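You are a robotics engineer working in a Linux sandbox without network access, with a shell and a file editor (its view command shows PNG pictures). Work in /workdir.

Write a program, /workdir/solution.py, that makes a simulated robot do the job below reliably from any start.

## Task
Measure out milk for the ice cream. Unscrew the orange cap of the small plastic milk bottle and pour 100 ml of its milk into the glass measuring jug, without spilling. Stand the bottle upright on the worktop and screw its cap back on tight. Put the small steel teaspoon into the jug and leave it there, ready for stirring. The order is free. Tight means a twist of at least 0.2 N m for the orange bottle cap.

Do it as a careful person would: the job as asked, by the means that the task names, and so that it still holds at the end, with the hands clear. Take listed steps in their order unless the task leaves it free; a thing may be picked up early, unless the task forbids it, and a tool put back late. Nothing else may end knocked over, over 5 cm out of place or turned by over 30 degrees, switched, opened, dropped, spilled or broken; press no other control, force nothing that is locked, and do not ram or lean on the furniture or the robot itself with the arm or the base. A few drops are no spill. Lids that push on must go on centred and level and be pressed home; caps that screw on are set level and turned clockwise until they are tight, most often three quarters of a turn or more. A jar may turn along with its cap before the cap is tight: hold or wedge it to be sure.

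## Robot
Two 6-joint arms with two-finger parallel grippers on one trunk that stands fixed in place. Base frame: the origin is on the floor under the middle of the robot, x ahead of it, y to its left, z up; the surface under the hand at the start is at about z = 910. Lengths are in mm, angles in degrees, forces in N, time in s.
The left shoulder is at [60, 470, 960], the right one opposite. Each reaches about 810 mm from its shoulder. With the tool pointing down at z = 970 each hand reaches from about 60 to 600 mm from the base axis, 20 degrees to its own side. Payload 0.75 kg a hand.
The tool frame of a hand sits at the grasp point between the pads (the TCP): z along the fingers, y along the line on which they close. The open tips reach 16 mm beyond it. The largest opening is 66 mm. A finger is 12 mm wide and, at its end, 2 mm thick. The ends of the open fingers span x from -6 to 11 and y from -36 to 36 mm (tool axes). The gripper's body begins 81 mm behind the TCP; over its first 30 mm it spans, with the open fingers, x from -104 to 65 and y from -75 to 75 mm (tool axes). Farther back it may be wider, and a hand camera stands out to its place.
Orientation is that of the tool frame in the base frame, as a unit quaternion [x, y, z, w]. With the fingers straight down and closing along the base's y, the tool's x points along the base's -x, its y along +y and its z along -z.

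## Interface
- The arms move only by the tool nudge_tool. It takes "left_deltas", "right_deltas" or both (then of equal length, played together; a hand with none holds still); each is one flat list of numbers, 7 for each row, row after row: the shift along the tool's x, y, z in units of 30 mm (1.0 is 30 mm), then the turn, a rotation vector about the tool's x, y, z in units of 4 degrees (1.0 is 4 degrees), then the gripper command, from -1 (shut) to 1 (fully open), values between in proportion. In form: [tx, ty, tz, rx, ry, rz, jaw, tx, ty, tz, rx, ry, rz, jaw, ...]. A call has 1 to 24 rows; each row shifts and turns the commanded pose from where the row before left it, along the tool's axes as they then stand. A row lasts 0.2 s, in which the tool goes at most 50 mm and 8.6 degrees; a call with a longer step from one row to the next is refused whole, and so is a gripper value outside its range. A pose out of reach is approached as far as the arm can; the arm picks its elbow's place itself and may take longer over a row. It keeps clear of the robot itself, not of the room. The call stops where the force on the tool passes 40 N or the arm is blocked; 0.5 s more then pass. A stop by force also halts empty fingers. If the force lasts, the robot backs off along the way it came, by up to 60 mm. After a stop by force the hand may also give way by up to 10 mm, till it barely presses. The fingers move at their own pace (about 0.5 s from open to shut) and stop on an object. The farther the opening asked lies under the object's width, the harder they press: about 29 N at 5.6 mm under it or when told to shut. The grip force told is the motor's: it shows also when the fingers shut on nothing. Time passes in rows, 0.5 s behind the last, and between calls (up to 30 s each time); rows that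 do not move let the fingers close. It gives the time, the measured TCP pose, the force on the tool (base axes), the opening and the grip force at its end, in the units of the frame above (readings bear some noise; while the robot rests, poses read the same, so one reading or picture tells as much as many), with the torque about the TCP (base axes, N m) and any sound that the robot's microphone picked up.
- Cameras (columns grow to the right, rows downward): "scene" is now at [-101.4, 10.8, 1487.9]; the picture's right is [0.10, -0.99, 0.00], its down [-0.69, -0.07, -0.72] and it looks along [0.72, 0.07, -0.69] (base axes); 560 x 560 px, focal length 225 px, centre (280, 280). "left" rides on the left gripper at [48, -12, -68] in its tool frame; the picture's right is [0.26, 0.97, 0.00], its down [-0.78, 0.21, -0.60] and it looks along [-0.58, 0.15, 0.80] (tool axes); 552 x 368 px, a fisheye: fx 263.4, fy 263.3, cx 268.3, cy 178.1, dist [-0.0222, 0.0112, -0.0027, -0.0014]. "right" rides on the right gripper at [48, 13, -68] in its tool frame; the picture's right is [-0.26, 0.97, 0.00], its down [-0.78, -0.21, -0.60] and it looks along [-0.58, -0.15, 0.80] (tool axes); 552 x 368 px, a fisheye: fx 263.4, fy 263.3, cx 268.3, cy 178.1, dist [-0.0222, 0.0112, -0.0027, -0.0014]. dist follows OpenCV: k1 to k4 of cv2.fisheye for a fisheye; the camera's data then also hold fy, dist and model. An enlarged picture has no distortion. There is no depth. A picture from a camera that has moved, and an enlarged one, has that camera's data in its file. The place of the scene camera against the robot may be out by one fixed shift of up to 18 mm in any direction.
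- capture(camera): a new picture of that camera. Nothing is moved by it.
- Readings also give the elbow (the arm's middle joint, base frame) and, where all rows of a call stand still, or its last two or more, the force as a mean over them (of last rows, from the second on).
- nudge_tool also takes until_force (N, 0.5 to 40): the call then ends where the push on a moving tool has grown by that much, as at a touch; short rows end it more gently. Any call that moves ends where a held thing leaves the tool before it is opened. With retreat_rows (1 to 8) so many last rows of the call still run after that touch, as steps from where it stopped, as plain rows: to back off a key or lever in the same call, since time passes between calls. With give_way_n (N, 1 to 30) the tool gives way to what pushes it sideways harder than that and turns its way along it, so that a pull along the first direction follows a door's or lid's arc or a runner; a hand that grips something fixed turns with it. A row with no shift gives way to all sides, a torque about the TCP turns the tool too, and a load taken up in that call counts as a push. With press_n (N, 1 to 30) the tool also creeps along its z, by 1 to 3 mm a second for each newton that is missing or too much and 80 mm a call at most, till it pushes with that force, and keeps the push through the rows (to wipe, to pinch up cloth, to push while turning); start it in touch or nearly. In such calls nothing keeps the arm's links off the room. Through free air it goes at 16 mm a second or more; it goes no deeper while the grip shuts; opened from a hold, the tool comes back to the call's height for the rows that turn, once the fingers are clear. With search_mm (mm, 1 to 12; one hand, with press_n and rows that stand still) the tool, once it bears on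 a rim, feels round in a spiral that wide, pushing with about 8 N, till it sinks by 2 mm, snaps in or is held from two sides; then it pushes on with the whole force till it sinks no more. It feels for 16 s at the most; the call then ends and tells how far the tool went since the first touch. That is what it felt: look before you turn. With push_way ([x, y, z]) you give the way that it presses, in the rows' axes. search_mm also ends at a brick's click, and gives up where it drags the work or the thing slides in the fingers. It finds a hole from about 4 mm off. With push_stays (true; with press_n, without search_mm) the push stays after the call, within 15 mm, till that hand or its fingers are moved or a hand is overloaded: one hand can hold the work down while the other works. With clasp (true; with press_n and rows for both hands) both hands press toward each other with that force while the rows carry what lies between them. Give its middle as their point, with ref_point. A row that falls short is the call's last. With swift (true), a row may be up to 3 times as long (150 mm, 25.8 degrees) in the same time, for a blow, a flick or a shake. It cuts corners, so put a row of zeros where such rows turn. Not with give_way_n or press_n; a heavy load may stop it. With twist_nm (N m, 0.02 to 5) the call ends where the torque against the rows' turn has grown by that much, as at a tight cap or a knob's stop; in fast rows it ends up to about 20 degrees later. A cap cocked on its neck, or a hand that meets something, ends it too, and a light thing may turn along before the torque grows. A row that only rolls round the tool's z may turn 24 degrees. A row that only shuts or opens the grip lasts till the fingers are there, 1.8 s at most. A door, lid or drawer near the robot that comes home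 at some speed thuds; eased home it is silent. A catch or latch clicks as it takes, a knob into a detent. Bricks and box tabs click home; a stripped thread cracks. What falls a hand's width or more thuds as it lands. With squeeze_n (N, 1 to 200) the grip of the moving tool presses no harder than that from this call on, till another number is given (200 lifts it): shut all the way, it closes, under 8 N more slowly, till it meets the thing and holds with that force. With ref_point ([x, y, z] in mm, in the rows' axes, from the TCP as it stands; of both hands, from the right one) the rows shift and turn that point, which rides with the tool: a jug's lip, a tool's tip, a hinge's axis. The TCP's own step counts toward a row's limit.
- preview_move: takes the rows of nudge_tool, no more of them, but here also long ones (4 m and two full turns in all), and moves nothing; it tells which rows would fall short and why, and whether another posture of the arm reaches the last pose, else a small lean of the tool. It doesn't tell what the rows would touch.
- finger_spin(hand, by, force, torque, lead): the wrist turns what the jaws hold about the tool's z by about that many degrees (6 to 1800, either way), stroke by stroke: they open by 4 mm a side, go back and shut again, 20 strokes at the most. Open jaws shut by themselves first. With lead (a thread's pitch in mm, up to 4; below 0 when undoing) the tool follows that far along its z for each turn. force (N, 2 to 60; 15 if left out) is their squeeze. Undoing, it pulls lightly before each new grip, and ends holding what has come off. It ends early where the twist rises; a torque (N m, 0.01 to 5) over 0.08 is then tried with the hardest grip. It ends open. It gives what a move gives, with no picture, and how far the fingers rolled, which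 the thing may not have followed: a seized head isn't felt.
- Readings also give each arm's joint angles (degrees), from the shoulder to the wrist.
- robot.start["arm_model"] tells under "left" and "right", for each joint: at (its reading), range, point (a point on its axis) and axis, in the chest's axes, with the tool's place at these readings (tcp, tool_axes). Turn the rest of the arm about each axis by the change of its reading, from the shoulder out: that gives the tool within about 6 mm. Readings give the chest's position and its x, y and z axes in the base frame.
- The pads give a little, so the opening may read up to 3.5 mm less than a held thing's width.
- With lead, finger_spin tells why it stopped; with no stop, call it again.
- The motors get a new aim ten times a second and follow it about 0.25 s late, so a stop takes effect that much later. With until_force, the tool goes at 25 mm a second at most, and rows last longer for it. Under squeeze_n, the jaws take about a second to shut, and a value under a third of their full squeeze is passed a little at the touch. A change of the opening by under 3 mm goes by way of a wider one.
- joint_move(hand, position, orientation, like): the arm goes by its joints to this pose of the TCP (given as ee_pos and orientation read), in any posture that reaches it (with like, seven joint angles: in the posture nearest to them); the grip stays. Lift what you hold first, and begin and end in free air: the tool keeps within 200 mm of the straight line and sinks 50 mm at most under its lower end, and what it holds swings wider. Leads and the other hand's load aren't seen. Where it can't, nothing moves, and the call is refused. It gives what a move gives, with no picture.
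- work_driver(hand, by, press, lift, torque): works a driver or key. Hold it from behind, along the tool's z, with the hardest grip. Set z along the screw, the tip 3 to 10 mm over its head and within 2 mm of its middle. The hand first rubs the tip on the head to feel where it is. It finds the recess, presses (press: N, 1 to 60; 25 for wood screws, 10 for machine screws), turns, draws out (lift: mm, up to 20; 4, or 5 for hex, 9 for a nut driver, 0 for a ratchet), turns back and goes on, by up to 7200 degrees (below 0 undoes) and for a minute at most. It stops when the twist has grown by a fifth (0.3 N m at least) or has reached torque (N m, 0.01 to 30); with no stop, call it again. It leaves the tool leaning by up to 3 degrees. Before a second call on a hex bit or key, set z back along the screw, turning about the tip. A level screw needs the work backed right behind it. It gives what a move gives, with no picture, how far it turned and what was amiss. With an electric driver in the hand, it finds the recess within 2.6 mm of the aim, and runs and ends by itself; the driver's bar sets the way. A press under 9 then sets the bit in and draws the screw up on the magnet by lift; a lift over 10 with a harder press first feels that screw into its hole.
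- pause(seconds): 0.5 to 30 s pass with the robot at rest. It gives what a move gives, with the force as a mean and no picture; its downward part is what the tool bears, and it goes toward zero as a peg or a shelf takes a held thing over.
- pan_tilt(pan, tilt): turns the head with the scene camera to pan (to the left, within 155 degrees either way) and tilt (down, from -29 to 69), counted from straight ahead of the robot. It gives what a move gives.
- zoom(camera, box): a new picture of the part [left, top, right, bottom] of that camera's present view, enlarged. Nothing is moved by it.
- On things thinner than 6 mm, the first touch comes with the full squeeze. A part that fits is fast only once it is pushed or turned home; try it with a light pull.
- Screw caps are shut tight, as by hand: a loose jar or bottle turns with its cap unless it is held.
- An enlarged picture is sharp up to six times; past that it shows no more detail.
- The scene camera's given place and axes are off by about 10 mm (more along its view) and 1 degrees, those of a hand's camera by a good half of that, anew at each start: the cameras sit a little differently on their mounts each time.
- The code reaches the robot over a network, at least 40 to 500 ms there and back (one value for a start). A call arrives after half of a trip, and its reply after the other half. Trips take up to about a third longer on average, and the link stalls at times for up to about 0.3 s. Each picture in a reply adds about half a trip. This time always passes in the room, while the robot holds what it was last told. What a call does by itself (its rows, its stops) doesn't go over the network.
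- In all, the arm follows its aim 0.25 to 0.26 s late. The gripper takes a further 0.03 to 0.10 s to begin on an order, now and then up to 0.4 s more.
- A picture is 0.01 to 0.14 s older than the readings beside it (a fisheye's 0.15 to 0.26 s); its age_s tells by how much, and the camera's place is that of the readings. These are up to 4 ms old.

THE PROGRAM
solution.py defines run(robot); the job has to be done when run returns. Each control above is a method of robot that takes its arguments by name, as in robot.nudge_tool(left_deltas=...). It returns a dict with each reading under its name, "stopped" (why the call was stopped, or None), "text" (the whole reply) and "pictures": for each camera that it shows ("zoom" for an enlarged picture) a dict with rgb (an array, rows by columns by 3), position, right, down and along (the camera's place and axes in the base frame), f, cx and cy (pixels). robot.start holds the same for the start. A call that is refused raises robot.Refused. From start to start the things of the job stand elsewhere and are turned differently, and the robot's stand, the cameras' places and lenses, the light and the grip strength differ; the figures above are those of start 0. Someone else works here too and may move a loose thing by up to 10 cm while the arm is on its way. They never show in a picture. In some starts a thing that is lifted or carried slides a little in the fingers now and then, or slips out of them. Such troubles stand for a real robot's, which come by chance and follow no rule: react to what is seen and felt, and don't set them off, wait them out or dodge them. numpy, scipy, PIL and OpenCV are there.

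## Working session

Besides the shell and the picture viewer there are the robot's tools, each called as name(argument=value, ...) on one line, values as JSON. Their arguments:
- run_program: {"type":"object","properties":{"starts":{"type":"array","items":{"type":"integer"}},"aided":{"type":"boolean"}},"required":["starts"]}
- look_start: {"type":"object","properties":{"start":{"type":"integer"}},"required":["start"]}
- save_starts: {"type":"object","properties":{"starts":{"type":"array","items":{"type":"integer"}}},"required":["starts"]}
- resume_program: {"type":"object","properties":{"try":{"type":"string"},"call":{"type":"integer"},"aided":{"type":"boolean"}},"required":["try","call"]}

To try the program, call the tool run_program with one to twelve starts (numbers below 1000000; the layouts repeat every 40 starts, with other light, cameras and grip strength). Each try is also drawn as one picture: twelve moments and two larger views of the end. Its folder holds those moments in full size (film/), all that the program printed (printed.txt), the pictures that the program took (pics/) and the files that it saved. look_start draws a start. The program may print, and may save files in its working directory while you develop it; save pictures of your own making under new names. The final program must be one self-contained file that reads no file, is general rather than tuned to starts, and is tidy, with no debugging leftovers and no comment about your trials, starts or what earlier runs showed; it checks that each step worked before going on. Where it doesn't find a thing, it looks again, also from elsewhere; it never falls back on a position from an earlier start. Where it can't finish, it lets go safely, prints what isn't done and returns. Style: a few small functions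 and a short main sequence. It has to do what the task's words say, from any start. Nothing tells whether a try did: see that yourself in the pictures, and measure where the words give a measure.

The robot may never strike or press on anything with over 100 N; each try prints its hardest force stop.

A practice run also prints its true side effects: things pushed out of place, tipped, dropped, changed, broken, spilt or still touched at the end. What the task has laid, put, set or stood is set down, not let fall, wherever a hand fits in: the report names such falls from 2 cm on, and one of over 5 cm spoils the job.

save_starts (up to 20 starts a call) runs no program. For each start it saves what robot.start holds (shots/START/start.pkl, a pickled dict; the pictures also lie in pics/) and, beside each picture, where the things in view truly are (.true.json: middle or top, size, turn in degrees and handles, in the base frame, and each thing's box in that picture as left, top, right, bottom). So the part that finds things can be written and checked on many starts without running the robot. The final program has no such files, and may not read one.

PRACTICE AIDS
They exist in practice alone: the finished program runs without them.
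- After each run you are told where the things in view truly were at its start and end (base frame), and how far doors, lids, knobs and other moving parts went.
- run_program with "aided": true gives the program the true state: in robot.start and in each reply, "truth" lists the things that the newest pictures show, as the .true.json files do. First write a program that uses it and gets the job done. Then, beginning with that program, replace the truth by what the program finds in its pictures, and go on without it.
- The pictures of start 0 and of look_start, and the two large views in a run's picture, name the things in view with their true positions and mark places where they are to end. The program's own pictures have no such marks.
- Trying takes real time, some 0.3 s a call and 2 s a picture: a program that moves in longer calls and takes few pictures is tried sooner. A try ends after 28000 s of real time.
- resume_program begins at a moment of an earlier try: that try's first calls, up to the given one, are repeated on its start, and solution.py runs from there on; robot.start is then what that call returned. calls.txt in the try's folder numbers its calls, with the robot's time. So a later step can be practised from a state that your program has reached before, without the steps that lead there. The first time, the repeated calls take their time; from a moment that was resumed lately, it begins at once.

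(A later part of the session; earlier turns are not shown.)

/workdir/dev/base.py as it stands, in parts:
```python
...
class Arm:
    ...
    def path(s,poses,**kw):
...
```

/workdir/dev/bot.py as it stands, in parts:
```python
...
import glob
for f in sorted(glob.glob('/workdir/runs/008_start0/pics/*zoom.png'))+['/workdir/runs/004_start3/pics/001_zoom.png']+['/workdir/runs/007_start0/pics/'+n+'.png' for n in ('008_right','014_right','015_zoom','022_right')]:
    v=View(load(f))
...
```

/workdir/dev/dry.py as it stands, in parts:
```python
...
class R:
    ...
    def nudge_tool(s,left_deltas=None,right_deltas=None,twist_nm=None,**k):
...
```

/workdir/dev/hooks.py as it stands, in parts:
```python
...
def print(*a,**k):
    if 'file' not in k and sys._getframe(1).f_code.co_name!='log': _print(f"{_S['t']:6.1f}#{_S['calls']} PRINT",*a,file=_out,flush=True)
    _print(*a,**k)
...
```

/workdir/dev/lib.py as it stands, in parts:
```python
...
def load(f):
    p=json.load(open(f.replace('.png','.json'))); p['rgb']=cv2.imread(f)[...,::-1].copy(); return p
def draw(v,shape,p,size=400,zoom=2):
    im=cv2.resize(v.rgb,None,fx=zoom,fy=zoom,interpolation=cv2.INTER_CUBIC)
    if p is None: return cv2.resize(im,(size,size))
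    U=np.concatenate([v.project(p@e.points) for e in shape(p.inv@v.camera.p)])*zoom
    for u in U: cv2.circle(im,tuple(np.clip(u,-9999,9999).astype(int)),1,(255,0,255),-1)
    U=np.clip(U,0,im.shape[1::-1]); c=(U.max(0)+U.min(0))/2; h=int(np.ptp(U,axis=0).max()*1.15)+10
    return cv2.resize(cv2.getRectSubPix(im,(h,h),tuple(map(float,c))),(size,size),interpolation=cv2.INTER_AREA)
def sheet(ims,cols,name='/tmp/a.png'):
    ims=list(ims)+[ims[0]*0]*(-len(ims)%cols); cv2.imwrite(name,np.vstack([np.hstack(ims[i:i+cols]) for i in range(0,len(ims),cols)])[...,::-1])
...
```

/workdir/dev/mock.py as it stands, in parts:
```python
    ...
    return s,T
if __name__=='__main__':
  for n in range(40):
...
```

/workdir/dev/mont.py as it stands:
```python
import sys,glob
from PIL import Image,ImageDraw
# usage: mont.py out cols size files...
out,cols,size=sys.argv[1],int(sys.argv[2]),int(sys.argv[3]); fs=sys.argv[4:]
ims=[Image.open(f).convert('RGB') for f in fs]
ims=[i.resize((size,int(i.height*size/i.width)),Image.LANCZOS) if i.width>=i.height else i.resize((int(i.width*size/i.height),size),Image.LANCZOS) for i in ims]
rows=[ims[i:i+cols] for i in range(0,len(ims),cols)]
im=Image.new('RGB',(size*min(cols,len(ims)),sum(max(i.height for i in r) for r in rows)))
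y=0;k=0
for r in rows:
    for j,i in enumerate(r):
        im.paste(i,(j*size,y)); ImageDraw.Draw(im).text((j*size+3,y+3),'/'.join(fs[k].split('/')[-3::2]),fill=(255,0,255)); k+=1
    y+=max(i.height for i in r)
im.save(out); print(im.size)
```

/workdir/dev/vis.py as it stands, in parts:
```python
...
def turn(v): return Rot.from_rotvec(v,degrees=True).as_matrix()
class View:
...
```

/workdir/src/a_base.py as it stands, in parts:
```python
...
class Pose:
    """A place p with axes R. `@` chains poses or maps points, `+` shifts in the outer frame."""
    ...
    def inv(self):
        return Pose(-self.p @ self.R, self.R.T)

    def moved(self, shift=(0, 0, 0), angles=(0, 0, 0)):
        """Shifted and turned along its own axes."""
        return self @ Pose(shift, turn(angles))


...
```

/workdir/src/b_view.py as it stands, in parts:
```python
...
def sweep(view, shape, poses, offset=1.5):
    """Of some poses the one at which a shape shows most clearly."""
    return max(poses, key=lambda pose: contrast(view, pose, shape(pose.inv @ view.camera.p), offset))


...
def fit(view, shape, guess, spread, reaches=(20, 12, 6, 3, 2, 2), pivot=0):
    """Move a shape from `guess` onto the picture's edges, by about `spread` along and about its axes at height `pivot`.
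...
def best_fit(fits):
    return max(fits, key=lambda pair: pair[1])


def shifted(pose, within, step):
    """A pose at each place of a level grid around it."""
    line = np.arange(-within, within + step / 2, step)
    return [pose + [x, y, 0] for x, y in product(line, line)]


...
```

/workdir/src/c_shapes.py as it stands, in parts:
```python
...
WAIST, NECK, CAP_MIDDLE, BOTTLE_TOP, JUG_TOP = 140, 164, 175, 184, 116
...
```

```bash
cd /workdir && cat src/e_scene.py; cat dev/hooks.py; cat dev/lib.py; cat runs/072_start30260/pics/273_left.json; sed -n 218,250p runs/072_start30260/calls.txt
```

```text
# ---------------------------------------------------------------- the scene

def best_of(options, rooms, wanted=10):
    """Of (cost, option) pairs the cheapest with the wanted room, else the one with most: its room and itself."""
    best = -np.inf, None
    for _, option in sorted(options, key=lambda pair: pair[0]):
        room = min(rooms(option))
        if room > best[0] + 1:
            best = room, option
        if room >= wanted:
            break
    return best


class Scene:
    """The head, the hands, where the things were last seen, how far the bottle was tipped, and the ml poured."""

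    def __init__(self, robot):
        self.robot, self.places, self.tilt, self.volume = robot, {}, 61, 0
        self.hands = [Hand(robot, "left"), Hand(robot, "right")]
        self.clear()
        self.head = Head(robot)

    def clear(self):
        """Open and park the hands that hold nothing."""
        for hand in self.hands:
            if abs(hand.pose.p[1]) < 440 and not hand.seat:
                hand.park()

    def let_go(self):
        """Set down what the hands still hold, the bottle last, and park them."""
        for hand in sorted(self.hands, key=lambda hand: hand.width):
            if hand.seat and hand.rest:
                for pose in (hand.goal, hand.rest):
                    hand.move(raised(pose, 210), step=14, angle=4)
                hand.touch_down(hand.rest, 40, 30)
            if hand.jaw < 1:
                hand.release()
        self.clear()

    def look_for(self, thing, again=True):
        """Where a thing stands now. If it does not show, look again with the empty hands out of the way."""
        pose = self.head.locate(thing, self.places.get(thing))
        if not pose and again:
            self.clear()
            pose = self.head.locate(thing)
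            if not pose:
                raise Failed(f"the {thing.name} was not found")
        if pose:
            self.places[thing] = self.head.grounded(pose)
        return self.places[thing]

    def tubes(self, hand, bottle=True):
        """What a hand keeps clear of, each as (foot, radius, half the wall's thickness, height)."""
        parts = (0, 72, 4, JUG_TOP), (76, 0, 12, JUG_TOP), (-95, 0, 12, 106), (-114, 0, 12, 106)
        tubes = [(hand.own(self.places[JUG]) @ (X * x), *size) for x, *size in parts]
        return tubes + [(hand.own(self.places[BOTTLE]).p, 0, 32, BOTTLE_TOP)] * bottle

    def compare(self, hand, thing):
        """A thing as a hand sees it, or None. The head looks too, so that the hand can use what the head sees."""
        seen = hand.locate(thing, hand.own(self.places[thing]), fresh=True)
        if seen and not hand.sighting:
            by_head = self.look_for(thing, again=False)
            if gap(seen.p, by_head.p) < 70:
                hand.sighting = hand.q, hand.pose.inv @ seen.p, by_head.p
        return seen

    def sight(self, hand):
        """Take a hand to where it sees the jug, unless it has been compared with the head before."""
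        for swing in (0, 25, -25):
            if not hand.sighting:
                jug = self.places[JUG].p
                azimuth = heading(jug - hand.shoulder) + swing
                hand.travel(Pose(jug + turn(Z * azimuth) @ [-190, 0, 250], pointing(azimuth, 60)))
                self.compare(hand, JUG)
        if not hand.sighting:
            raise Failed(f"the {hand.name} hand did not see the jug")


def retry(step, *arguments, after=Failed):
    """Do a step, and begin it anew up to six times where it fails."""
    for _ in range(6):
        try:
            return step(*arguments)
        except after as reason:
            print(f"Trying again, as {reason}.")
    return step(*arguments)



# ======== dev hooks ========
import pickle, traceback
np.set_printoptions(precision=1,suppress=True,linewidth=200)
VERBOSE=globals().get('VERBOSE',0); _S={'t':0,'n':0,'calls':0,'truth':{}}; _out=open('log.txt','w')
def log(*a,v=1):
    print(f"{_S['t']:6.1f}#{_S['calls']}",*a,file=_out,flush=True)
    if v<=VERBOSE: print(f"{_S['t']:5.0f}",*a)
class Spy:
    def __init__(s,r): s._r=r; s.start=r.start; s.Refused=r.Refused; s._note(r.start)
    def _note(s,r):
        if 'time' in r: _S['t']=r['time']; _S['last']=r
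        _S['truth'].update({t['name']:t for t in r.get('truth',[])})
    def __getattr__(s,n):
        f=getattr(s._r,n)
        def g(**k):
            _S['calls']+=1; r=f(**k); s._note(r)
            if r.get("stopped"): log("STOPPED",r["stopped"][:110],v=int("torque" in r["stopped"]))
            extra=[l for l in r['text'].split('\n') if l and not l.startswith(('left_','right_','chest','head','time')) and 'allow a turn' not in l and not l.startswith(('stops so far','stopped in'))]
            if extra and n in('nudge_tool','pause'): log('TEXT',extra)
            return r
        return g
def _draw(v,shape,p,name):
    im=cv2.resize(v.rgb,None,fx=2,fy=2,interpolation=cv2.INTER_CUBIC)
    if p is not None:
        for e in shape(p.inv@v.camera.p):
            for u in v.project(p@e.points)*2: cv2.circle(im,tuple(np.clip(np.nan_to_num(u),-9999,9999).astype(int)),1,(255,0,255),-1)
    cv2.imwrite(f"f{_S['calls']:03d}_{name}.jpg",im[...,::-1])
    pickle.dump((v.camera.p,v.camera.R,None if p is None else (p.p,p.R)),open(f"f{_S['calls']:03d}_{name}.pkl",'wb'))
def _p(p): return 'None' if p is None else f"{p.p} r{rotvec(p.R)}"
def _tr(*names): return ' '.join(f"{n[-6:]}:{t['centre']},{t['yaw']},{t['tilt']}" for n in names for t in [_S['truth'].get(n)] if t)
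_TN={'teaspoon':'teaspoon','jug':'glass measuring jug','bottle':'small milk bottle','cap':'orange bottle cap'}
def _wrap(owner,name,after):
    f=getattr(owner,name) if owner else globals().get(name)
    if f is None: return
    def g(*a,**k):
        r=f(*a,**k); after(r,*a,**k); return r
    setattr(owner,name,g) if owner else globals().__setitem__(name,g)
def _find(r,view,thing,near,within):
    log('find',thing.name,round(r[0],2),_p(r[1]),_tr(_TN.get(thing.name,'')),v=2); _draw(view,thing.shape,r[1],thing.name)
_wrap(None,'find',_find)
def _mv(r,h,*a,**k):
    L=_S['last']; log(h.name[0],f"p={h.pose.p} dp={h.pose.p-h.goal.p} dR={rotvec(h.pose.R@h.goal.R.T)} q={h.q.round().astype(int)} F={L[h.name+'_force']} M={L[h.name+'_moment']} w={h.width}",v=3)
_wrap(Hand,'follow',_mv)
_wrap(Hand,'grip',lambda r,h,j,**k:log(h.name[0],'grip',j,r,v=2))
_wrap(Hand,'learn',lambda r,h,*a,**k:log(h.name[0],'slack',h.slack,h.landmark,v=3))
_wrap(Hand,'touch_down',lambda r,h,p,*a,**k:log(h.name[0],'touch',r,h.pose.p-p.p,v=2))
def mark(name,**state):
    memo={}
    def dump(o):
        if isinstance(o,Spy): return ('robot',)
        if isinstance(o,Thing): return ('thing',o.name)
        if isinstance(o,View): return ('obj','View',{'camera':dump(o.camera),**{k:('raw',getattr(o,k)) for k in('f','centre','lens')},'rgb':('raw',np.zeros(o.rgb.shape[:2]+(0,)))})
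        if isinstance(o,(Pose,Hand,Scene,Head)): return ('obj',type(o).__name__,{k:dump(v) for k,v in o.__dict__.items()})
        if isinstance(o,tuple) and hasattr(o,'_fields'): return ('named',type(o).__name__,[dump(k) for k in o])
        if isinstance(o,(list,tuple)): return ('list',[dump(k) for k in o])
        if isinstance(o,dict): return ('dict',[(dump(k),dump(v)) for k,v in o.items()])
        return ('raw',o)
    pickle.dump({k:dump(v) for k,v in state.items()},open(name+'.pkl','wb')); log('MARK',name,_S['calls'],v=1)
Hand.laden=False
def restore(robot):
    def ld(o):
        if o[0]=='robot': return robot
        if o[0]=='thing': return {t.name:t for t in(SPOON,JUG,BOTTLE)}[o[1]]
        if o[0]=='list': return [ld(k) for k in o[1]]
        if o[0]=='named': return globals()[o[1]](*map(ld,o[2]))
        if o[0]=='dict': return {ld(k):ld(v) for k,v in o[1]}
        if o[0]=='obj':
            h=object.__new__(globals()[o[1]]); h.__dict__.update({k:ld(v) for k,v in o[2].items()}); return h
        return o[1]
    return {k:ld(v) for k,v in STATE.items()}
_run=globals().get('run')
def run(robot):
    try: (globals().get('test') or _run)(Spy(robot))
    except SystemError: pass
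    except Exception: log(traceback.format_exc(),v=9); log(traceback.format_exc()[-300:],v=0)
_wrap(None,'fit',lambda r,view,shape,guess,spread,*a,**k:(log('fit',shape.__name__,round(r[1],2),_p(r[0]),'d',r[0].p-guess.p,v=2),_draw(view,shape,r[0],shape.__name__)) if sys._getframe(2).f_code.co_name not in('find','jug_guesses','find_mount','<genexpr>') else 0)
import sys

_wrap(None,'check_seat',lambda r,h:log(h.name[0],'seat',r,h.width,_p(h.seat.inv@SIDE_GRIP.inv) if 0 else (h.seat.inv.p,rotvec(h.seat.inv.R@SIDE_GRIP.R.T)),_tr('small milk bottle'),v=1))
_wrap(None,'find_neck',lambda r,h,*a:log(h.name[0],'neck cap-neck',h.pose@h.seat@(Z*NECK)-r@(Z*NECK),'true',np.subtract(*[_S['truth'][n]['centre'] for n in('orange bottle cap','small milk bottle')])-Z*85 if len(_S['truth'])>2 else '',v=1))
_wrap(None,"set_cap_on",lambda r,h,b,a:log(h.name[0],'set_cap_on',r,(h.pose@h.seat).p-b.p,v=globals().get("CAPV",0)))
_wrap(None,'check_cap',lambda r,h,v:log(h.name[0],'capseat',h.width,h.seat@(Z*CAP_MIDDLE),_tr('orange bottle cap','small milk bottle'),v=1))
def _milk(r,view,jug):
    log('milk',round(r,1),_tr('small milk bottle'),v=1); _draw(view,lambda eye:[],jug,'milk')
    _S.setdefault('milk',[]).append(round(r))
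_wrap(None,'milk_in',_milk)
_wrap(None,'open_bottle',lambda r,scene,p,h:mark('m1',scene=scene,bottle=r))
_wrap(None,'pour_milk',lambda r,scene,h,g:(log('milk',_S['milk'],round(scene.tilt,1),v=0),mark('m2',scene=scene,grasp=g)))
def _jf(r,scene):
    if 'jf' in _S: log('jug floor change',np.mean(np.abs(r-_S['jf'])>.3).round(3),v=1)
    _S['jf']=r
_wrap(None,'jug_floor',_jf)
_wrap(None,'screw_on',lambda r,h,b:log('tight',_S['last'][h.name+'_moment'],v=0))
_wrap(None,'twist',lambda r,h,a,**k:log('twist',r and r[:30],h.q[5].round(),_S['last'][h.name+'_moment'],v=1))
_print=print
def print(*a,**k):
    if 'file' not in k and sys._getframe(1).f_code.co_name!='log': _print(f"{_S['t']:6.1f}#{_S['calls']} PRINT",*a,file=_out,flush=True)
    _print(*a,**k)
_wrap(None,'track',lambda r,view,thing,guess:(log('track',round(r[1],2),_p(r[0]),'d',r[0].p-guess.p,_tr('teaspoon'),v=1),_draw(view,thing.shape,r[0],'track')) if sys._getframe(2).f_code.co_name!='find' else 0)
import glob,json,pickle,os,sys
for _f in sorted(glob.glob('/workdir/src/[a-c]_*.py')): exec(open(_f).read())
np.set_printoptions(precision=2,suppress=True,linewidth=200)
def load(f):
    p=json.load(open(f.replace('.png','.json'))); p['rgb']=cv2.imread(f)[...,::-1].copy(); return p
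def draw(v,shape,p,size=400,zoom=2):
    im=cv2.resize(v.rgb,None,fx=zoom,fy=zoom,interpolation=cv2.INTER_CUBIC)
    if p is None: return cv2.resize(im,(size,size))
    U=np.concatenate([v.project(p@e.points) for e in shape(p.inv@v.camera.p)])*zoom
    for u in U: cv2.circle(im,tuple(np.clip(u,-9999,9999).astype(int)),1,(255,0,255),-1)
    U=np.clip(U,0,im.shape[1::-1]); c=(U.max(0)+U.min(0))/2; h=int(np.ptp(U,axis=0).max()*1.15)+10
    return cv2.resize(cv2.getRectSubPix(im,(h,h),tuple(map(float,c))),(size,size),interpolation=cv2.INTER_AREA)
def sheet(ims,cols,name='/tmp/a.png'):
    ims=list(ims)+[ims[0]*0]*(-len(ims)%cols); cv2.imwrite(name,np.vstack([np.hstack(ims[i:i+cols]) for i in range(0,len(ims),cols)])[...,::-1])
def true_pose(t):
    n=t['name']; return standing(t['centre'],t['yaw']).moved([24 if 'jug' in n else -70 if 'spoon' in n else 0,0,0])
NAMES={'teaspoon':SPOON,'glass measuring jug':JUG,'small milk bottle':BOTTLE}
def picfile(run,call):
    calls=[int(l.split()[0]) for l in open(f'{run}/calls.txt') if l.split()[-1] in('capture','zoom')]
    pics=sorted(f for f in glob.glob(f'{run}/pics/*.png') if not os.path.basename(f).startswith('000'))
    return pics[-len(calls):][max(i for i,c in enumerate(calls) if c<=call)] if len(pics)>=len(calls) else None
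def overlay(f):
    """fNNN_x.pkl -> (View with the program's camera, fitted pose)"""
    run=os.path.dirname(f); call=int(os.path.basename(f)[1:4]); p,R,q=pickle.load(open(f,'rb'))
    return View(load(picfile(run,call)),Pose(p,R)), q and Pose(*q)
def plot(xs,curves,size=(700,420),lo=-1,hi=1):
    im=np.full((size[1],size[0],3),255,np.uint8); cols=[(0,0,0),(200,0,0),(0,150,0),(0,0,220),(200,140,0),(160,0,160),(0,160,160),(120,120,120)]
    px=lambda x:(np.asarray(x)-xs[0])/(xs[-1]-xs[0])*size[0]; py=lambda y:(hi-np.asarray(y))/(hi-lo)*size[1]
    for x in range(int(xs[0])+1,int(xs[-1])+1,2): cv2.line(im,(int(px(x)),0),(int(px(x)),size[1]),(225,225,225)); cv2.putText(im,str(x),(int(px(x)),size[1]-4),0,.4,(0,0,0))
    cv2.line(im,(0,int(py(0))),(size[0],int(py(0))),(150,150,150))
    for k,c in enumerate(curves): cv2.polylines(im,[np.int32(np.c_[px(xs),py(c)])],False,cols[k%8],1,cv2.LINE_AA)
    return im
{"position": [371.3, 131.9, 1198.2], "right": [-0.822, -0.5692, 0.0163], "down": [-0.4403, 0.6533, 0.616], "along": [-0.3613, 0.4991, -0.7876], "f": 263.4, "cx": 268.3, "cy": 178.1, "fy": 263.3, "dist": [-0.0222, 0.0112, -0.0027, -0.0014], "model": "fisheye", "age_s": 0.22}218 340.5 s zoom
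219 344.0 s nudge_tool
220 346.8 s nudge_tool
221 351.7 s nudge_tool
222 352.1 s capture
223 354.7 s nudge_tool
224 355.7 s nudge_tool
225 356.6 s nudge_tool
226 357.4 s nudge_tool
227 358.2 s nudge_tool
228 359.0 s nudge_tool
229 361.1 s nudge_tool
230 362.6 s nudge_tool
231 363.0 s capture
232 363.2 s zoom
233 368.0 s nudge_tool
234 369.0 s nudge_tool
235 369.4 s capture
236 370.0 s zoom
237 371.5 s nudge_tool
238 373.2 s nudge_tool
239 373.6 s capture
240 373.9 s zoom
241 375.0 s nudge_tool
242 376.6 s nudge_tool
243 377.0 s capture
244 377.3 s zoom
245 379.0 s nudge_tool
246 380.3 s nudge_tool
247 381.9 s nudge_tool
248 383.5 s nudge_tool
249 384.0 s capture
250 384.3 s zoom
```

```bash
cd /workdir && cat > solution.py <<'E'
def run(robot):
    def show(tag, r):
        print(tag, {k: r[k] for k in r if k.startswith('right_') and 'elbow' not in k})
        c = robot.capture(camera="scene")
        for t in c.get("truth", []):
            if 'bottle' in t['name']: print('   ', t['name'], t['centre'], t['yaw'], t.get('tilt'), t.get('size'))
        robot.capture(camera="right")
    show('down', robot.start)
    show('open', robot.nudge_tool(right_deltas=[0,0,0,0,0,0,1]*3))
    show('shut', robot.nudge_tool(right_deltas=[0,0,0,0,0,0,-1]*3))
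    show('open', robot.nudge_tool(right_deltas=[0,0,0,0,0,0,1]*3))
    show('shut', robot.nudge_tool(right_deltas=[0,0,0,0,0,0,-1]*3))
E
```

```text
(no output)
```

resume_program(try="072_start30260", call=228, aided=true)

```text
start 30260: the program ran to its end; ended at 368 s after 14 calls; force stops 0; side effects: small milk is still touched; small milk/cap is still touched; picture: runs/073_start30260/film.png
truly, at the start (base frame, mm): small milk bottle middle [589.0, -282.0, 1000.0], turned -108.0 degrees; glass measuring jug middle [577.0, -5.0, 968.0], turned 179.0 degrees; quartz worktop top [630.0, -40.0, 910.0], turned -90.0 degrees; teaspoon middle [387.0, 203.0, 917.0], turned 107.0 degrees; orange bottle cap middle [589.0, -282.0, 1085.0], turned -108.0 degrees; steel pot middle [661.0, 466.0, 1000.0], turned -64.0 degrees; top left drawer unit drawer middle [472.0, 622.0, 779.0], slid to 0.0 (shut 0.0, open 475.0)
truly, at the end (base frame, mm): small milk bottle middle [344.0, 139.0, 1000.0], turned -69.0 degrees; glass measuring jug middle [576.0, -5.0, 968.0], turned 179.0 degrees; quartz worktop top [630.0, -40.0, 910.0], turned -90.0 degrees; teaspoon middle [559.0, -5.0, 957.0], turned 154.0 degrees; orange bottle cap middle [292.0, 466.0, 1151.0], turned 128.0 degrees; steel pot middle [661.0, 466.0, 1000.0], turned -64.0 degrees; short whisk middle [720.0, 328.0, 937.0], turned 2.0 degrees; latex finger cot middle [766.0, 1.0, 916.0], turned -28.0 degrees; top left drawer unit drawer middle [472.0, 622.0, 779.0], slid to 0.0 (shut 0.0, open 475.0)
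truly, parts that move: top left drawer unit drawer slides from 0 (shut) to 475 (open) mm: 0 at the start, 0 to 0 on the way, 0 at the end; left base cupboard door turns from 0 (shut) to 108 (open) degrees: 0 at the start, 0 to 0 on the way, 0 at the end
down {'right_ee_pos': [353.2, 152.5, 986.1], 'right_orientation': [-0.297, 0.766, 0.205, 0.532], 'right_force': [-2.7, -8.4, 2.0], 'right_moment': [0.11, -0.16, -0.17], 'right_width': 58.1, 'right_gripper_force': 24.4, 'right_joint angles': [72.7, 39.5, 0.0, 69.5, -81.7, 28.6, 92.1]}
    small milk bottle [351.0, 147.0, 1003.0] -69.0 7 [63.0, 62.0, 180.0]
    orange bottle cap [292.0, 465.0, 1151.0] 128.0 0 [41.0, 41.0, 18.0]
open {'right_ee_pos': [353.1, 152.4, 985.8], 'right_orientation': [-0.297, 0.767, 0.205, 0.531], 'right_force': [0.6, 0.9, -1.1], 'right_mean force': [0.5, 1.29, -0.63], 'right_moment': [0.0, -0.05, 0.05], 'right_width': 65.6, 'right_gripper_force': 0.1, 'right_joint angles': [72.7, 39.5, 0.0, 69.5, -81.4, 28.6, 91.9]}
    small milk bottle [345.0, 138.0, 1000.0] -69.0 0 [63.0, 62.0, 180.0]
    orange bottle cap [292.0, 465.0, 1151.0] 128.0 0 [41.0, 41.0, 18.0]
shut {'right_ee_pos': [353.9, 152.3, 985.7], 'right_orientation': [-0.295, 0.768, 0.205, 0.53], 'right_force': [-1.2, -7.8, 0.0], 'right_mean force': [-0.6, -5.0, 0.16], 'right_moment': [0.1, -0.06, 0.13], 'right_width': 56.2, 'right_gripper_force': 25.9, 'right_joint angles': [72.6, 39.5, 0.0, 69.5, -81.2, 28.6, 91.9]}
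    small milk bottle [344.0, 139.0, 1000.0] -69.0 0 [63.0, 62.0, 180.0]
    orange bottle cap [292.0, 465.0, 1151.0] 128.0 0 [41.0, 41.0, 18.0]
open {'right_ee_pos': [353.8, 152.1, 985.3], 'right_orientation': [-0.294, 0.769, 0.206, 0.529], 'right_force': [0.8, 1.0, -0.6], 'right_mean force': [0.67, 2.6, -0.23], 'right_moment': [0.01, -0.02, -0.01], 'right_width': 66.1, 'right_gripper_force': 0.2, 'right_joint angles': [72.6, 39.5, 0.0, 69.5, -81.0, 28.6, 91.8]}
    small milk bottle [344.0, 139.0, 1000.0] -69.0 0 [63.0, 62.0, 180.0]
    orange bottle cap [292.0, 465.0, 1151.0] 128.0 0 [41.0, 41.0, 18.0]
shut {'right_ee_pos': [353.8, 152.1, 985.3], 'right_orientation': [-0.294, 0.769, 0.206, 0.529], 'right_force': [0.7, 2.2, -0.4], 'right_mean force': [0.25, -0.24, 0.22], 'right_moment': [-0.01, -0.11, -0.02], 'right_width': 56.2, 'right_gripper_force': 26.5, 'right_joint angles': [72.6, 39.5, 0.0, 69.5, -81.0, 28.7, 91.9]}
    small milk bottle [344.0, 139.0, 1000.0] -69.0 0 [63.0, 62.0, 180.0]
    orange bottle cap [292.0, 466.0, 1151.0] 128.0 0 [41.0, 41.0, 18.0]
```

```bash
cd /workdir && cp solution.py dev/y1.py && cp dev/final_v2.py solution.py
```

```text
(no output)
```

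```bash
cd /workdir; cat > dev/nk.py <<'E'
import sys; sys.path.insert(0,'dev')
from lib import *
def mount(run,name):
    pic=load(f'{run}/pics/000_{name}.png')
    side=1 if name=='right' else -1
    # given mount from the documented figures
    tool=Pose([300,-470*side,1158.4],Rotation.from_quat([0,1,0,-0.0035]).as_matrix())
    given=tool.inv@View(pic).camera
    v=View(pic,given)
    f,share=best_fit(fit(v,finger_shape,Pose(s),[6]*3+[.4]*3,(40,40,20,10,5,3)) for s in product((-10,0,10),repeat=3))
    return given,f.inv@given
def neckpics(run):
    fs=sorted(glob.glob(run+'/pics/*.png'))
    out=[]
    for a,b in zip(fs,fs[1:]):
        if b.endswith('zoom.png') and (a.endswith('left.png') or a.endswith('right.png')):
            ja,jb=(json.load(open(x.replace('.png','.json'))) for x in(a,b))
            if np.linalg.norm(np.subtract(ja['position'],jb['position']))<3: out.append((a,b))
    return out
def views(run):
    ps=neckpics(run); name='left' if ps[0][0].endswith('left.png') else 'right'
    given,m=mount(run,name)
    for a,b in ps:
        pa,pb=load(a),load(b)
        tool=View(pa).camera@given.inv
        yield a,tool,View(pa,tool@m),View(pb,tool@m)
if __name__=='__main__':
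    run=sys.argv[1]; n=int(sys.argv[2]); ims=[]
    bottle=None; seat=Pose([0,0,CAP_MIDDLE+7],turn(X*180))
    for k,(a,tool,v,z) in enumerate(views(run)):
        if k>=n: break
        g=sweep(v,held_cap_shape,[tool@(seat+[x,0,zz]) for x,zz in product(range(-6,7),range(-4,13))],3)
        cap,cs=fit(v,held_cap_shape,g,(3,1,3,.01,.01,.01),(6,3,2)); seat=tool.inv@cap
        if bottle is None:
            bottle=tool.moved([25,0,42])@seat; shape,within=neck_shape,21
        else: shape,within=half_neck_shape,4.5
        g=sweep(v,shape,shifted(bottle,within,1.5),2)
        bottle,share=fit(z,shape,g,(3,3,3,.01,.01,.01),(12,6,3,3))
        print(a[-14:],'cap',round(cs,2),seat@(Z*CAP_MIDDLE),'neck',round(share,2),bottle.p,'in cap',cap.inv@bottle.p)
        ims.append(draw(z,shape,bottle,500))
    sheet(ims[:9],3)
E
python3 dev/nk.py runs/072_start30260 24; python3 dev/nk.py runs/072_start30001 3 >/dev/null 2>&1; cp /tmp/a.png /tmp/b.png; python3 dev/nk.py runs/072_start30260 9 > /dev/null
```

```text
s/273_left.png cap 0.84 [-0.17  0.29  6.43] neck 0.8 [330.65 147.22 908.94] in cap [ 26.35 -13.   -42.04]
s/277_left.png cap 0.91 [-0.14  0.42  6.57] neck 0.83 [334.21 148.04 910.24] in cap [  0.15   3.16 -18.05]
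s/282_left.png cap 0.91 [-0.16  0.45  6.62] neck 0.88 [334.44 148.16 910.11] in cap [  0.79   2.37 -18.49]
s/288_left.png cap 0.91 [-0.13  0.44  6.61] neck 0.71 [334.37 149.14 910.61] in cap [ -0.32   3.09 -16.45]
s/292_left.png cap 0.89 [-0.15  0.48  6.62] neck 0.77 [334.42 148.97 910.36] in cap [  0.09   4.85 -17.55]
s/296_left.png cap 0.89 [-0.19  0.44  6.67] neck 0.89 [333.95 148.83 910.09] in cap [  2.44   0.67 -18.6 ]
s/303_left.png cap 0.91 [-0.15  0.46  6.64] neck 0.74 [334.47 149.53 910.13] in cap [ -1.64   4.77 -17.19]
s/307_left.png cap 0.91 [-0.15  0.48  6.65] neck 0.83 [334.13 149.27 910.15] in cap [ -0.78   4.65 -18.42]
s/311_left.png cap 0.93 [-0.17  0.5   6.72] neck 0.77 [334.33 149.52 911.23] in cap [ -0.07  -0.51 -17.89]
s/315_left.png cap 0.93 [-0.15  0.47  6.66] neck 0.89 [334.16 149.18 910.32] in cap [  1.65   1.44 -20.3 ]
s/322_left.png cap 0.89 [-0.12  0.46  6.62] neck 0.72 [334.45 149.49 910.27] in cap [ -1.24   4.6  -16.72]
s/326_left.png cap 0.91 [-0.16  0.46  6.68] neck 0.78 [334.13 149.52 910.72] in cap [  0.73   0.34 -18.48]
s/338_left.png cap 0.88 [-0.14  0.39  6.68] neck 0.86 [332.04 149.78 910.83] in cap [ -2.33   2.96 -22.38]
s/342_left.png cap 0.89 [-0.16  0.41  6.71] neck 0.86 [331.84 149.79 910.44] in cap [ -1.66   2.22 -23.24]
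s/346_left.png cap 0.91 [-0.22  0.46  6.77] neck 0.92 [331.53 149.43 910.31] in cap [  0.2    5.04 -22.72]
s/351_left.png cap 0.89 [-0.15  0.41  6.72] neck 0.82 [331.69 149.54 910.71] in cap [ -2.96   2.31 -22.13]
s/355_left.png cap 0.89 [-0.14  0.41  6.71] neck 0.85 [331.35 149.41 910.61] in cap [ -1.98   2.27 -23.31]
s/360_left.png cap 0.89 [-0.11  0.38  6.65] neck 0.85 [331.59 149.35 909.96] in cap [ -3.16   4.34 -23.75]
s/372_left.png cap 0.89 [0.04 0.44 6.98] neck 0.55 [330.1  151.08 910.84] in cap [ -5.43   2.32 -21.44]
s/376_left.png cap 0.91 [0.11 0.45 6.91] neck 0.86 [330.09 150.9  911.26] in cap [  0.01   3.12 -21.75]
s/380_left.png cap 0.91 [0.1  0.44 6.92] neck 0.88 [329.41 151.2  910.88] in cap [  2.18   3.71 -23.32]
s/392_left.png cap 0.88 [-0.02  0.52  7.38] neck 0.22 [331.05 152.38 911.28] in cap [ -5.22   3.88 -20.96]
s/397_left.png cap 0.91 [0.19 0.47 7.03] neck 1.0 [325.08 152.17 910.22] in cap [ 20.14 -12.9  -43.26]
s/401_left.png cap 0.91 [0.09 0.49 7.25] neck 0.89 [328.48 152.27 911.14] in cap [  0.71   4.32 -17.96]
```

View /tmp/a.png

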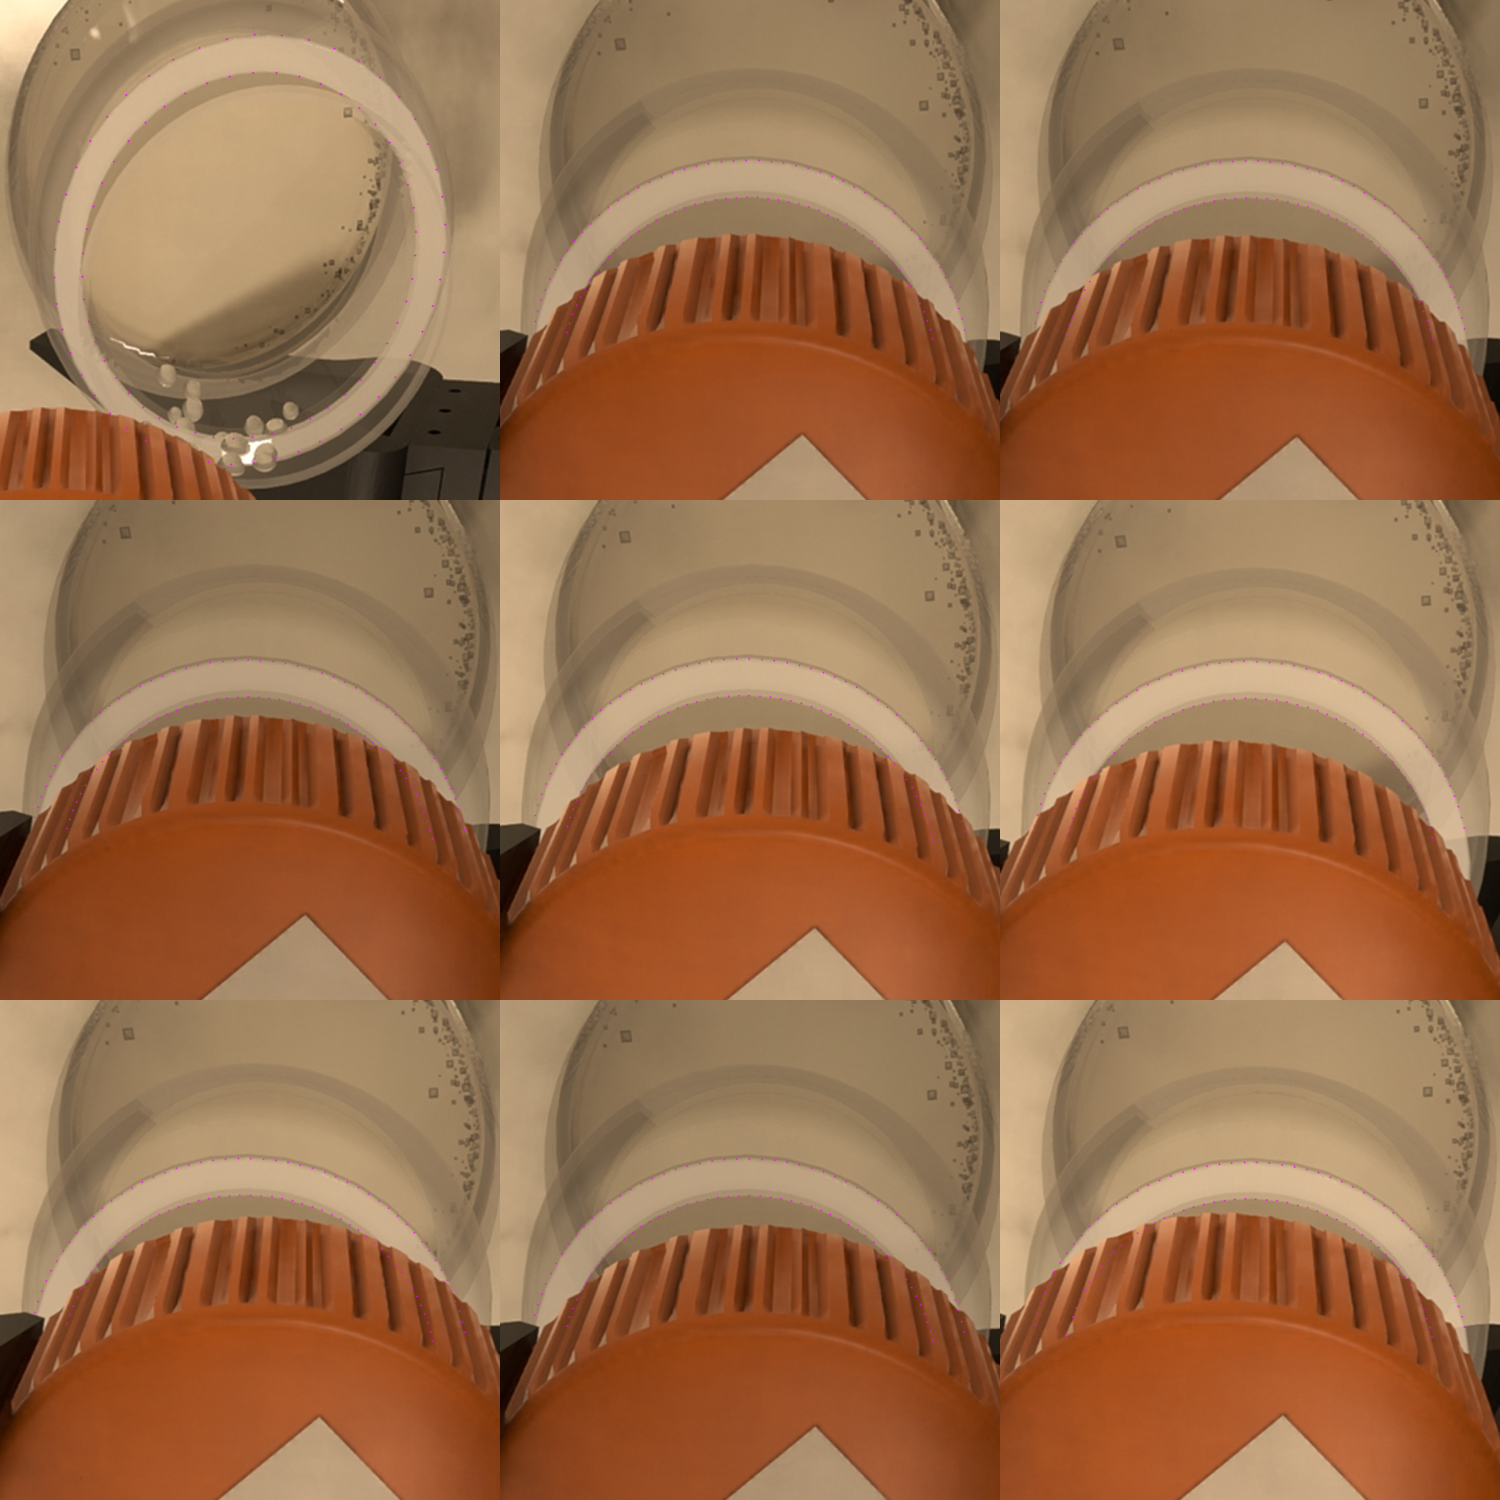

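```bash
cd /workdir && sed -i "s/'in cap',cap.inv@bottle.p)/'in cap',cap.inv@(bottle@(Z*NECK))-Z*NECK,'tilt',np.degrees(cap.R[:2,2]))/" dev/nk.py && python3 dev/nk.py runs/072_start30260 200 | cut -c3- | awk 'NR<=34'; R=runs/072_start30260/pics; python3 dev/mont.py /tmp/m2.png 3 500 $R/274_zoom.png $R/398_zoom.png $R/463_zoom.png $R/565_zoom.png $R/652_zoom.png $R/795_zoom.png; sed -n 283,345p runs/072_start30260/calls.txt | tr '\n' ';' | sed 's/nudge_tool/n/g'
```

```text
273_left.png cap 0.84 [-0.17  0.29  6.43] neck 0.8 [330.65 147.22 908.94] in cap [ 26.35 -13.   -42.04] tilt [ 1.56 -0.74]
277_left.png cap 0.91 [-0.14  0.42  6.57] neck 0.83 [334.21 148.04 910.24] in cap [ -0.04   0.67 -18.07] tilt [ 2.4 -0.5]
282_left.png cap 0.91 [-0.16  0.45  6.62] neck 0.88 [334.44 148.16 910.11] in cap [  0.07   0.14 -18.51] tilt [ 2.38 -0.71]
288_left.png cap 0.91 [-0.13  0.44  6.61] neck 0.71 [334.37 149.14 910.61] in cap [ -1.15   0.73 -16.47] tilt [ 2.44 -0.73]
292_left.png cap 0.89 [-0.15  0.48  6.62] neck 0.77 [334.42 148.97 910.36] in cap [ -0.57   1.85 -17.58] tilt [ 2.63 -0.6 ]
296_left.png cap 0.89 [-0.19  0.44  6.67] neck 0.89 [333.95 148.83 910.09] in cap [  0.73  -0.8  -18.61] tilt [ 2.25 -1.12]
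303_left.png cap 0.91 [-0.15  0.46  6.64] neck 0.74 [334.47 149.53 910.13] in cap [ -1.49   2.04 -17.21] tilt [ 2.44 -0.36]
307_left.png cap 0.91 [-0.15  0.48  6.65] neck 0.83 [334.13 149.27 910.15] in cap [ -1.08   1.77 -18.44] tilt [ 2.55 -0.49]
311_left.png cap 0.93 [-0.17  0.5   6.72] neck 0.77 [334.33 149.52 911.23] in cap [ -1.33  -1.51 -17.9 ] tilt [ 2.04 -1.03]
315_left.png cap 0.93 [-0.15  0.47  6.66] neck 0.89 [334.16 149.18 910.32] in cap [  0.26  -0.2  -20.31] tilt [ 2.27 -1.  ]
322_left.png cap 0.89 [-0.12  0.46  6.62] neck 0.72 [334.45 149.49 910.27] in cap [ -1.58   1.91 -16.74] tilt [ 2.49 -0.53]
326_left.png cap 0.91 [-0.16  0.46  6.68] neck 0.78 [334.13 149.52 910.72] in cap [ -0.69  -0.78 -18.49] tilt [ 2.1  -1.07]
338_left.png cap 0.88 [-0.14  0.39  6.68] neck 0.86 [332.04 149.78 910.83] in cap [ -1.09  -0.63 -22.43] tilt [2.59 0.11]
342_left.png cap 0.89 [-0.16  0.41  6.71] neck 0.86 [331.84 149.79 910.44] in cap [ -0.67  -1.28 -23.28] tilt [2.59 0.02]
346_left.png cap 0.91 [-0.22  0.46  6.77] neck 0.92 [331.53 149.43 910.31] in cap [  0.85   0.4  -22.79] tilt [3.   0.05]
351_left.png cap 0.89 [-0.15  0.41  6.72] neck 0.82 [331.69 149.54 910.71] in cap [ -1.42  -1.42 -22.18] tilt [2.6  0.22]
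355_left.png cap 0.89 [-0.14  0.41  6.71] neck 0.85 [331.35 149.41 910.61] in cap [ -0.69  -1.53 -23.36] tilt [2.65 0.15]
360_left.png cap 0.89 [-0.11  0.38  6.65] neck 0.85 [331.59 149.35 909.96] in cap [ -1.27  -0.17 -23.82] tilt [2.81 0.44]
372_left.png cap 0.89 [0.04 0.44 6.98] neck 0.55 [330.1  151.08 910.84] in cap [ -3.77  -0.89 -21.48] tilt [2.42 0.19]
376_left.png cap 0.91 [0.11 0.45 6.91] neck 0.86 [330.09 150.9  911.26] in cap [ -0.83  -0.42 -21.79] tilt [ 2.83 -0.58]
380_left.png cap 0.91 [0.1  0.44 6.92] neck 0.88 [329.41 151.2  910.88] in cap [  0.62  -0.14 -23.37] tilt [ 3.01 -0.79]
392_left.png cap 0.88 [-0.02  0.52  7.38] neck 0.22 [331.05 152.38 911.28] in cap [ -3.88   0.54 -21.  ] tilt [2.49 0.11]
397_left.png cap 0.91 [0.19 0.47 7.03] neck 1.0 [325.08 152.17 910.22] in cap [ 20.32 -17.38 -43.33] tilt [ 3.01 -0.14]
401_left.png cap 0.91 [0.09 0.49 7.25] neck 0.89 [328.48 152.27 911.14] in cap [  0.97   1.03 -18.  ] tilt [ 2.61 -0.26]
405_left.png cap 0.91 [0.09 0.48 7.25] neck 0.74 [328.55 152.14 911.37] in cap [ -1.14   1.17 -18.51] tilt [ 2.5  -0.22]
409_left.png cap 0.93 [0.07 0.5  7.31] neck 0.85 [328.03 152.32 910.57] in cap [ -0.17  -0.29 -19.82] tilt [ 2.15 -0.41]
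421_left.png cap 0.88 [0.1  0.47 7.36] neck 0.69 [327.16 152.96 911.07] in cap [ -1.91   1.24 -18.53] tilt [ 2.73 -0.08]
425_left.png cap 0.89 [0.09 0.53 7.43] neck 0.8 [326.55 153.   911.35] in cap [  0.18  -0.79 -19.45] tilt [ 2.56 -0.66]
437_left.png cap 0.91 [0.13 0.46 7.36] neck 0.43 [326.71 153.05 915.49] in cap [ -1.6   -0.18 -14.21] tilt [ 2.72 -0.27]
441_left.png cap 0.88 [0.22 0.43 7.23] neck 0.67 [325.37 153.67 911.94] in cap [ -1.69  -0.17 -17.34] tilt [ 3.01 -0.51]
446_left.png cap 0.89 [0.2  0.45 7.25] neck 0.83 [325.15 153.88 911.62] in cap [ -0.82   1.27 -18.72] tilt [ 3.3  -0.62]
457_left.png cap 0.89 [0.06 0.47 7.54] neck 0.31 [325.63 153.33 913.79] in cap [ -1.91  -0.11 -15.19] tilt [ 2.94 -0.44]
462_left.png cap 0.91 [0.28 0.48 7.29] neck 0.93 [319.85 154.28 910.78] in cap [ 16.43 -20.02 -42.92] tilt [2.88 0.08]
468_left.png cap 0.96 [0.19 0.34 7.16] neck 0.2 [316.16 154.74 904.7 ] in cap [ 33.99  -2.55 -45.61] tilt [ 2.84 -0.  ]
(1500, 1000)
283 416.8 s n;284 418.4 s n;285 418.8 s capture;286 419.1 s zoom;287 420.9 s n;288 422.1 s n;289 427.6 s n;290 429.9 s n;291 435.3 s n;292 440.8 s n;293 441.8 s n;294 443.1 s n;295 444.7 s n;296 445.1 s capture;297 445.4 s zoom;298 446.6 s n;299 448.3 s n;300 448.7 s capture;301 448.9 s zoom;302 450.1 s n;303 451.7 s n;304 452.1 s capture;305 452.4 s zoom;306 454.4 s n;307 455.8 s n;308 457.4 s n;309 457.9 s capture;310 458.2 s zoom;311 459.3 s n;312 461.0 s n;313 461.4 s capture;314 461.7 s zoom;315 462.9 s n;316 464.6 s n;317 465.0 s capture;318 465.3 s zoom;319 467.6 s n;320 468.8 s n;321 474.7 s n;322 477.0 s n;323 482.5 s n;324 487.9 s n;325 488.9 s n;326 490.2 s n;327 491.8 s n;328 492.2 s capture;329 492.5 s zoom;330 493.6 s n;331 495.3 s n;332 495.7 s capture;333 496.0 s zoom;334 497.1 s n;335 498.8 s n;336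 499.3 s capture;337 499.5 s zoom;338 501.5 s n;339 502.7 s n;340 508.1 s n;341 510.7 s n;342 516.3 s n;343 521.7 s n;344 522.7 s n;345 523.9 s n;
```

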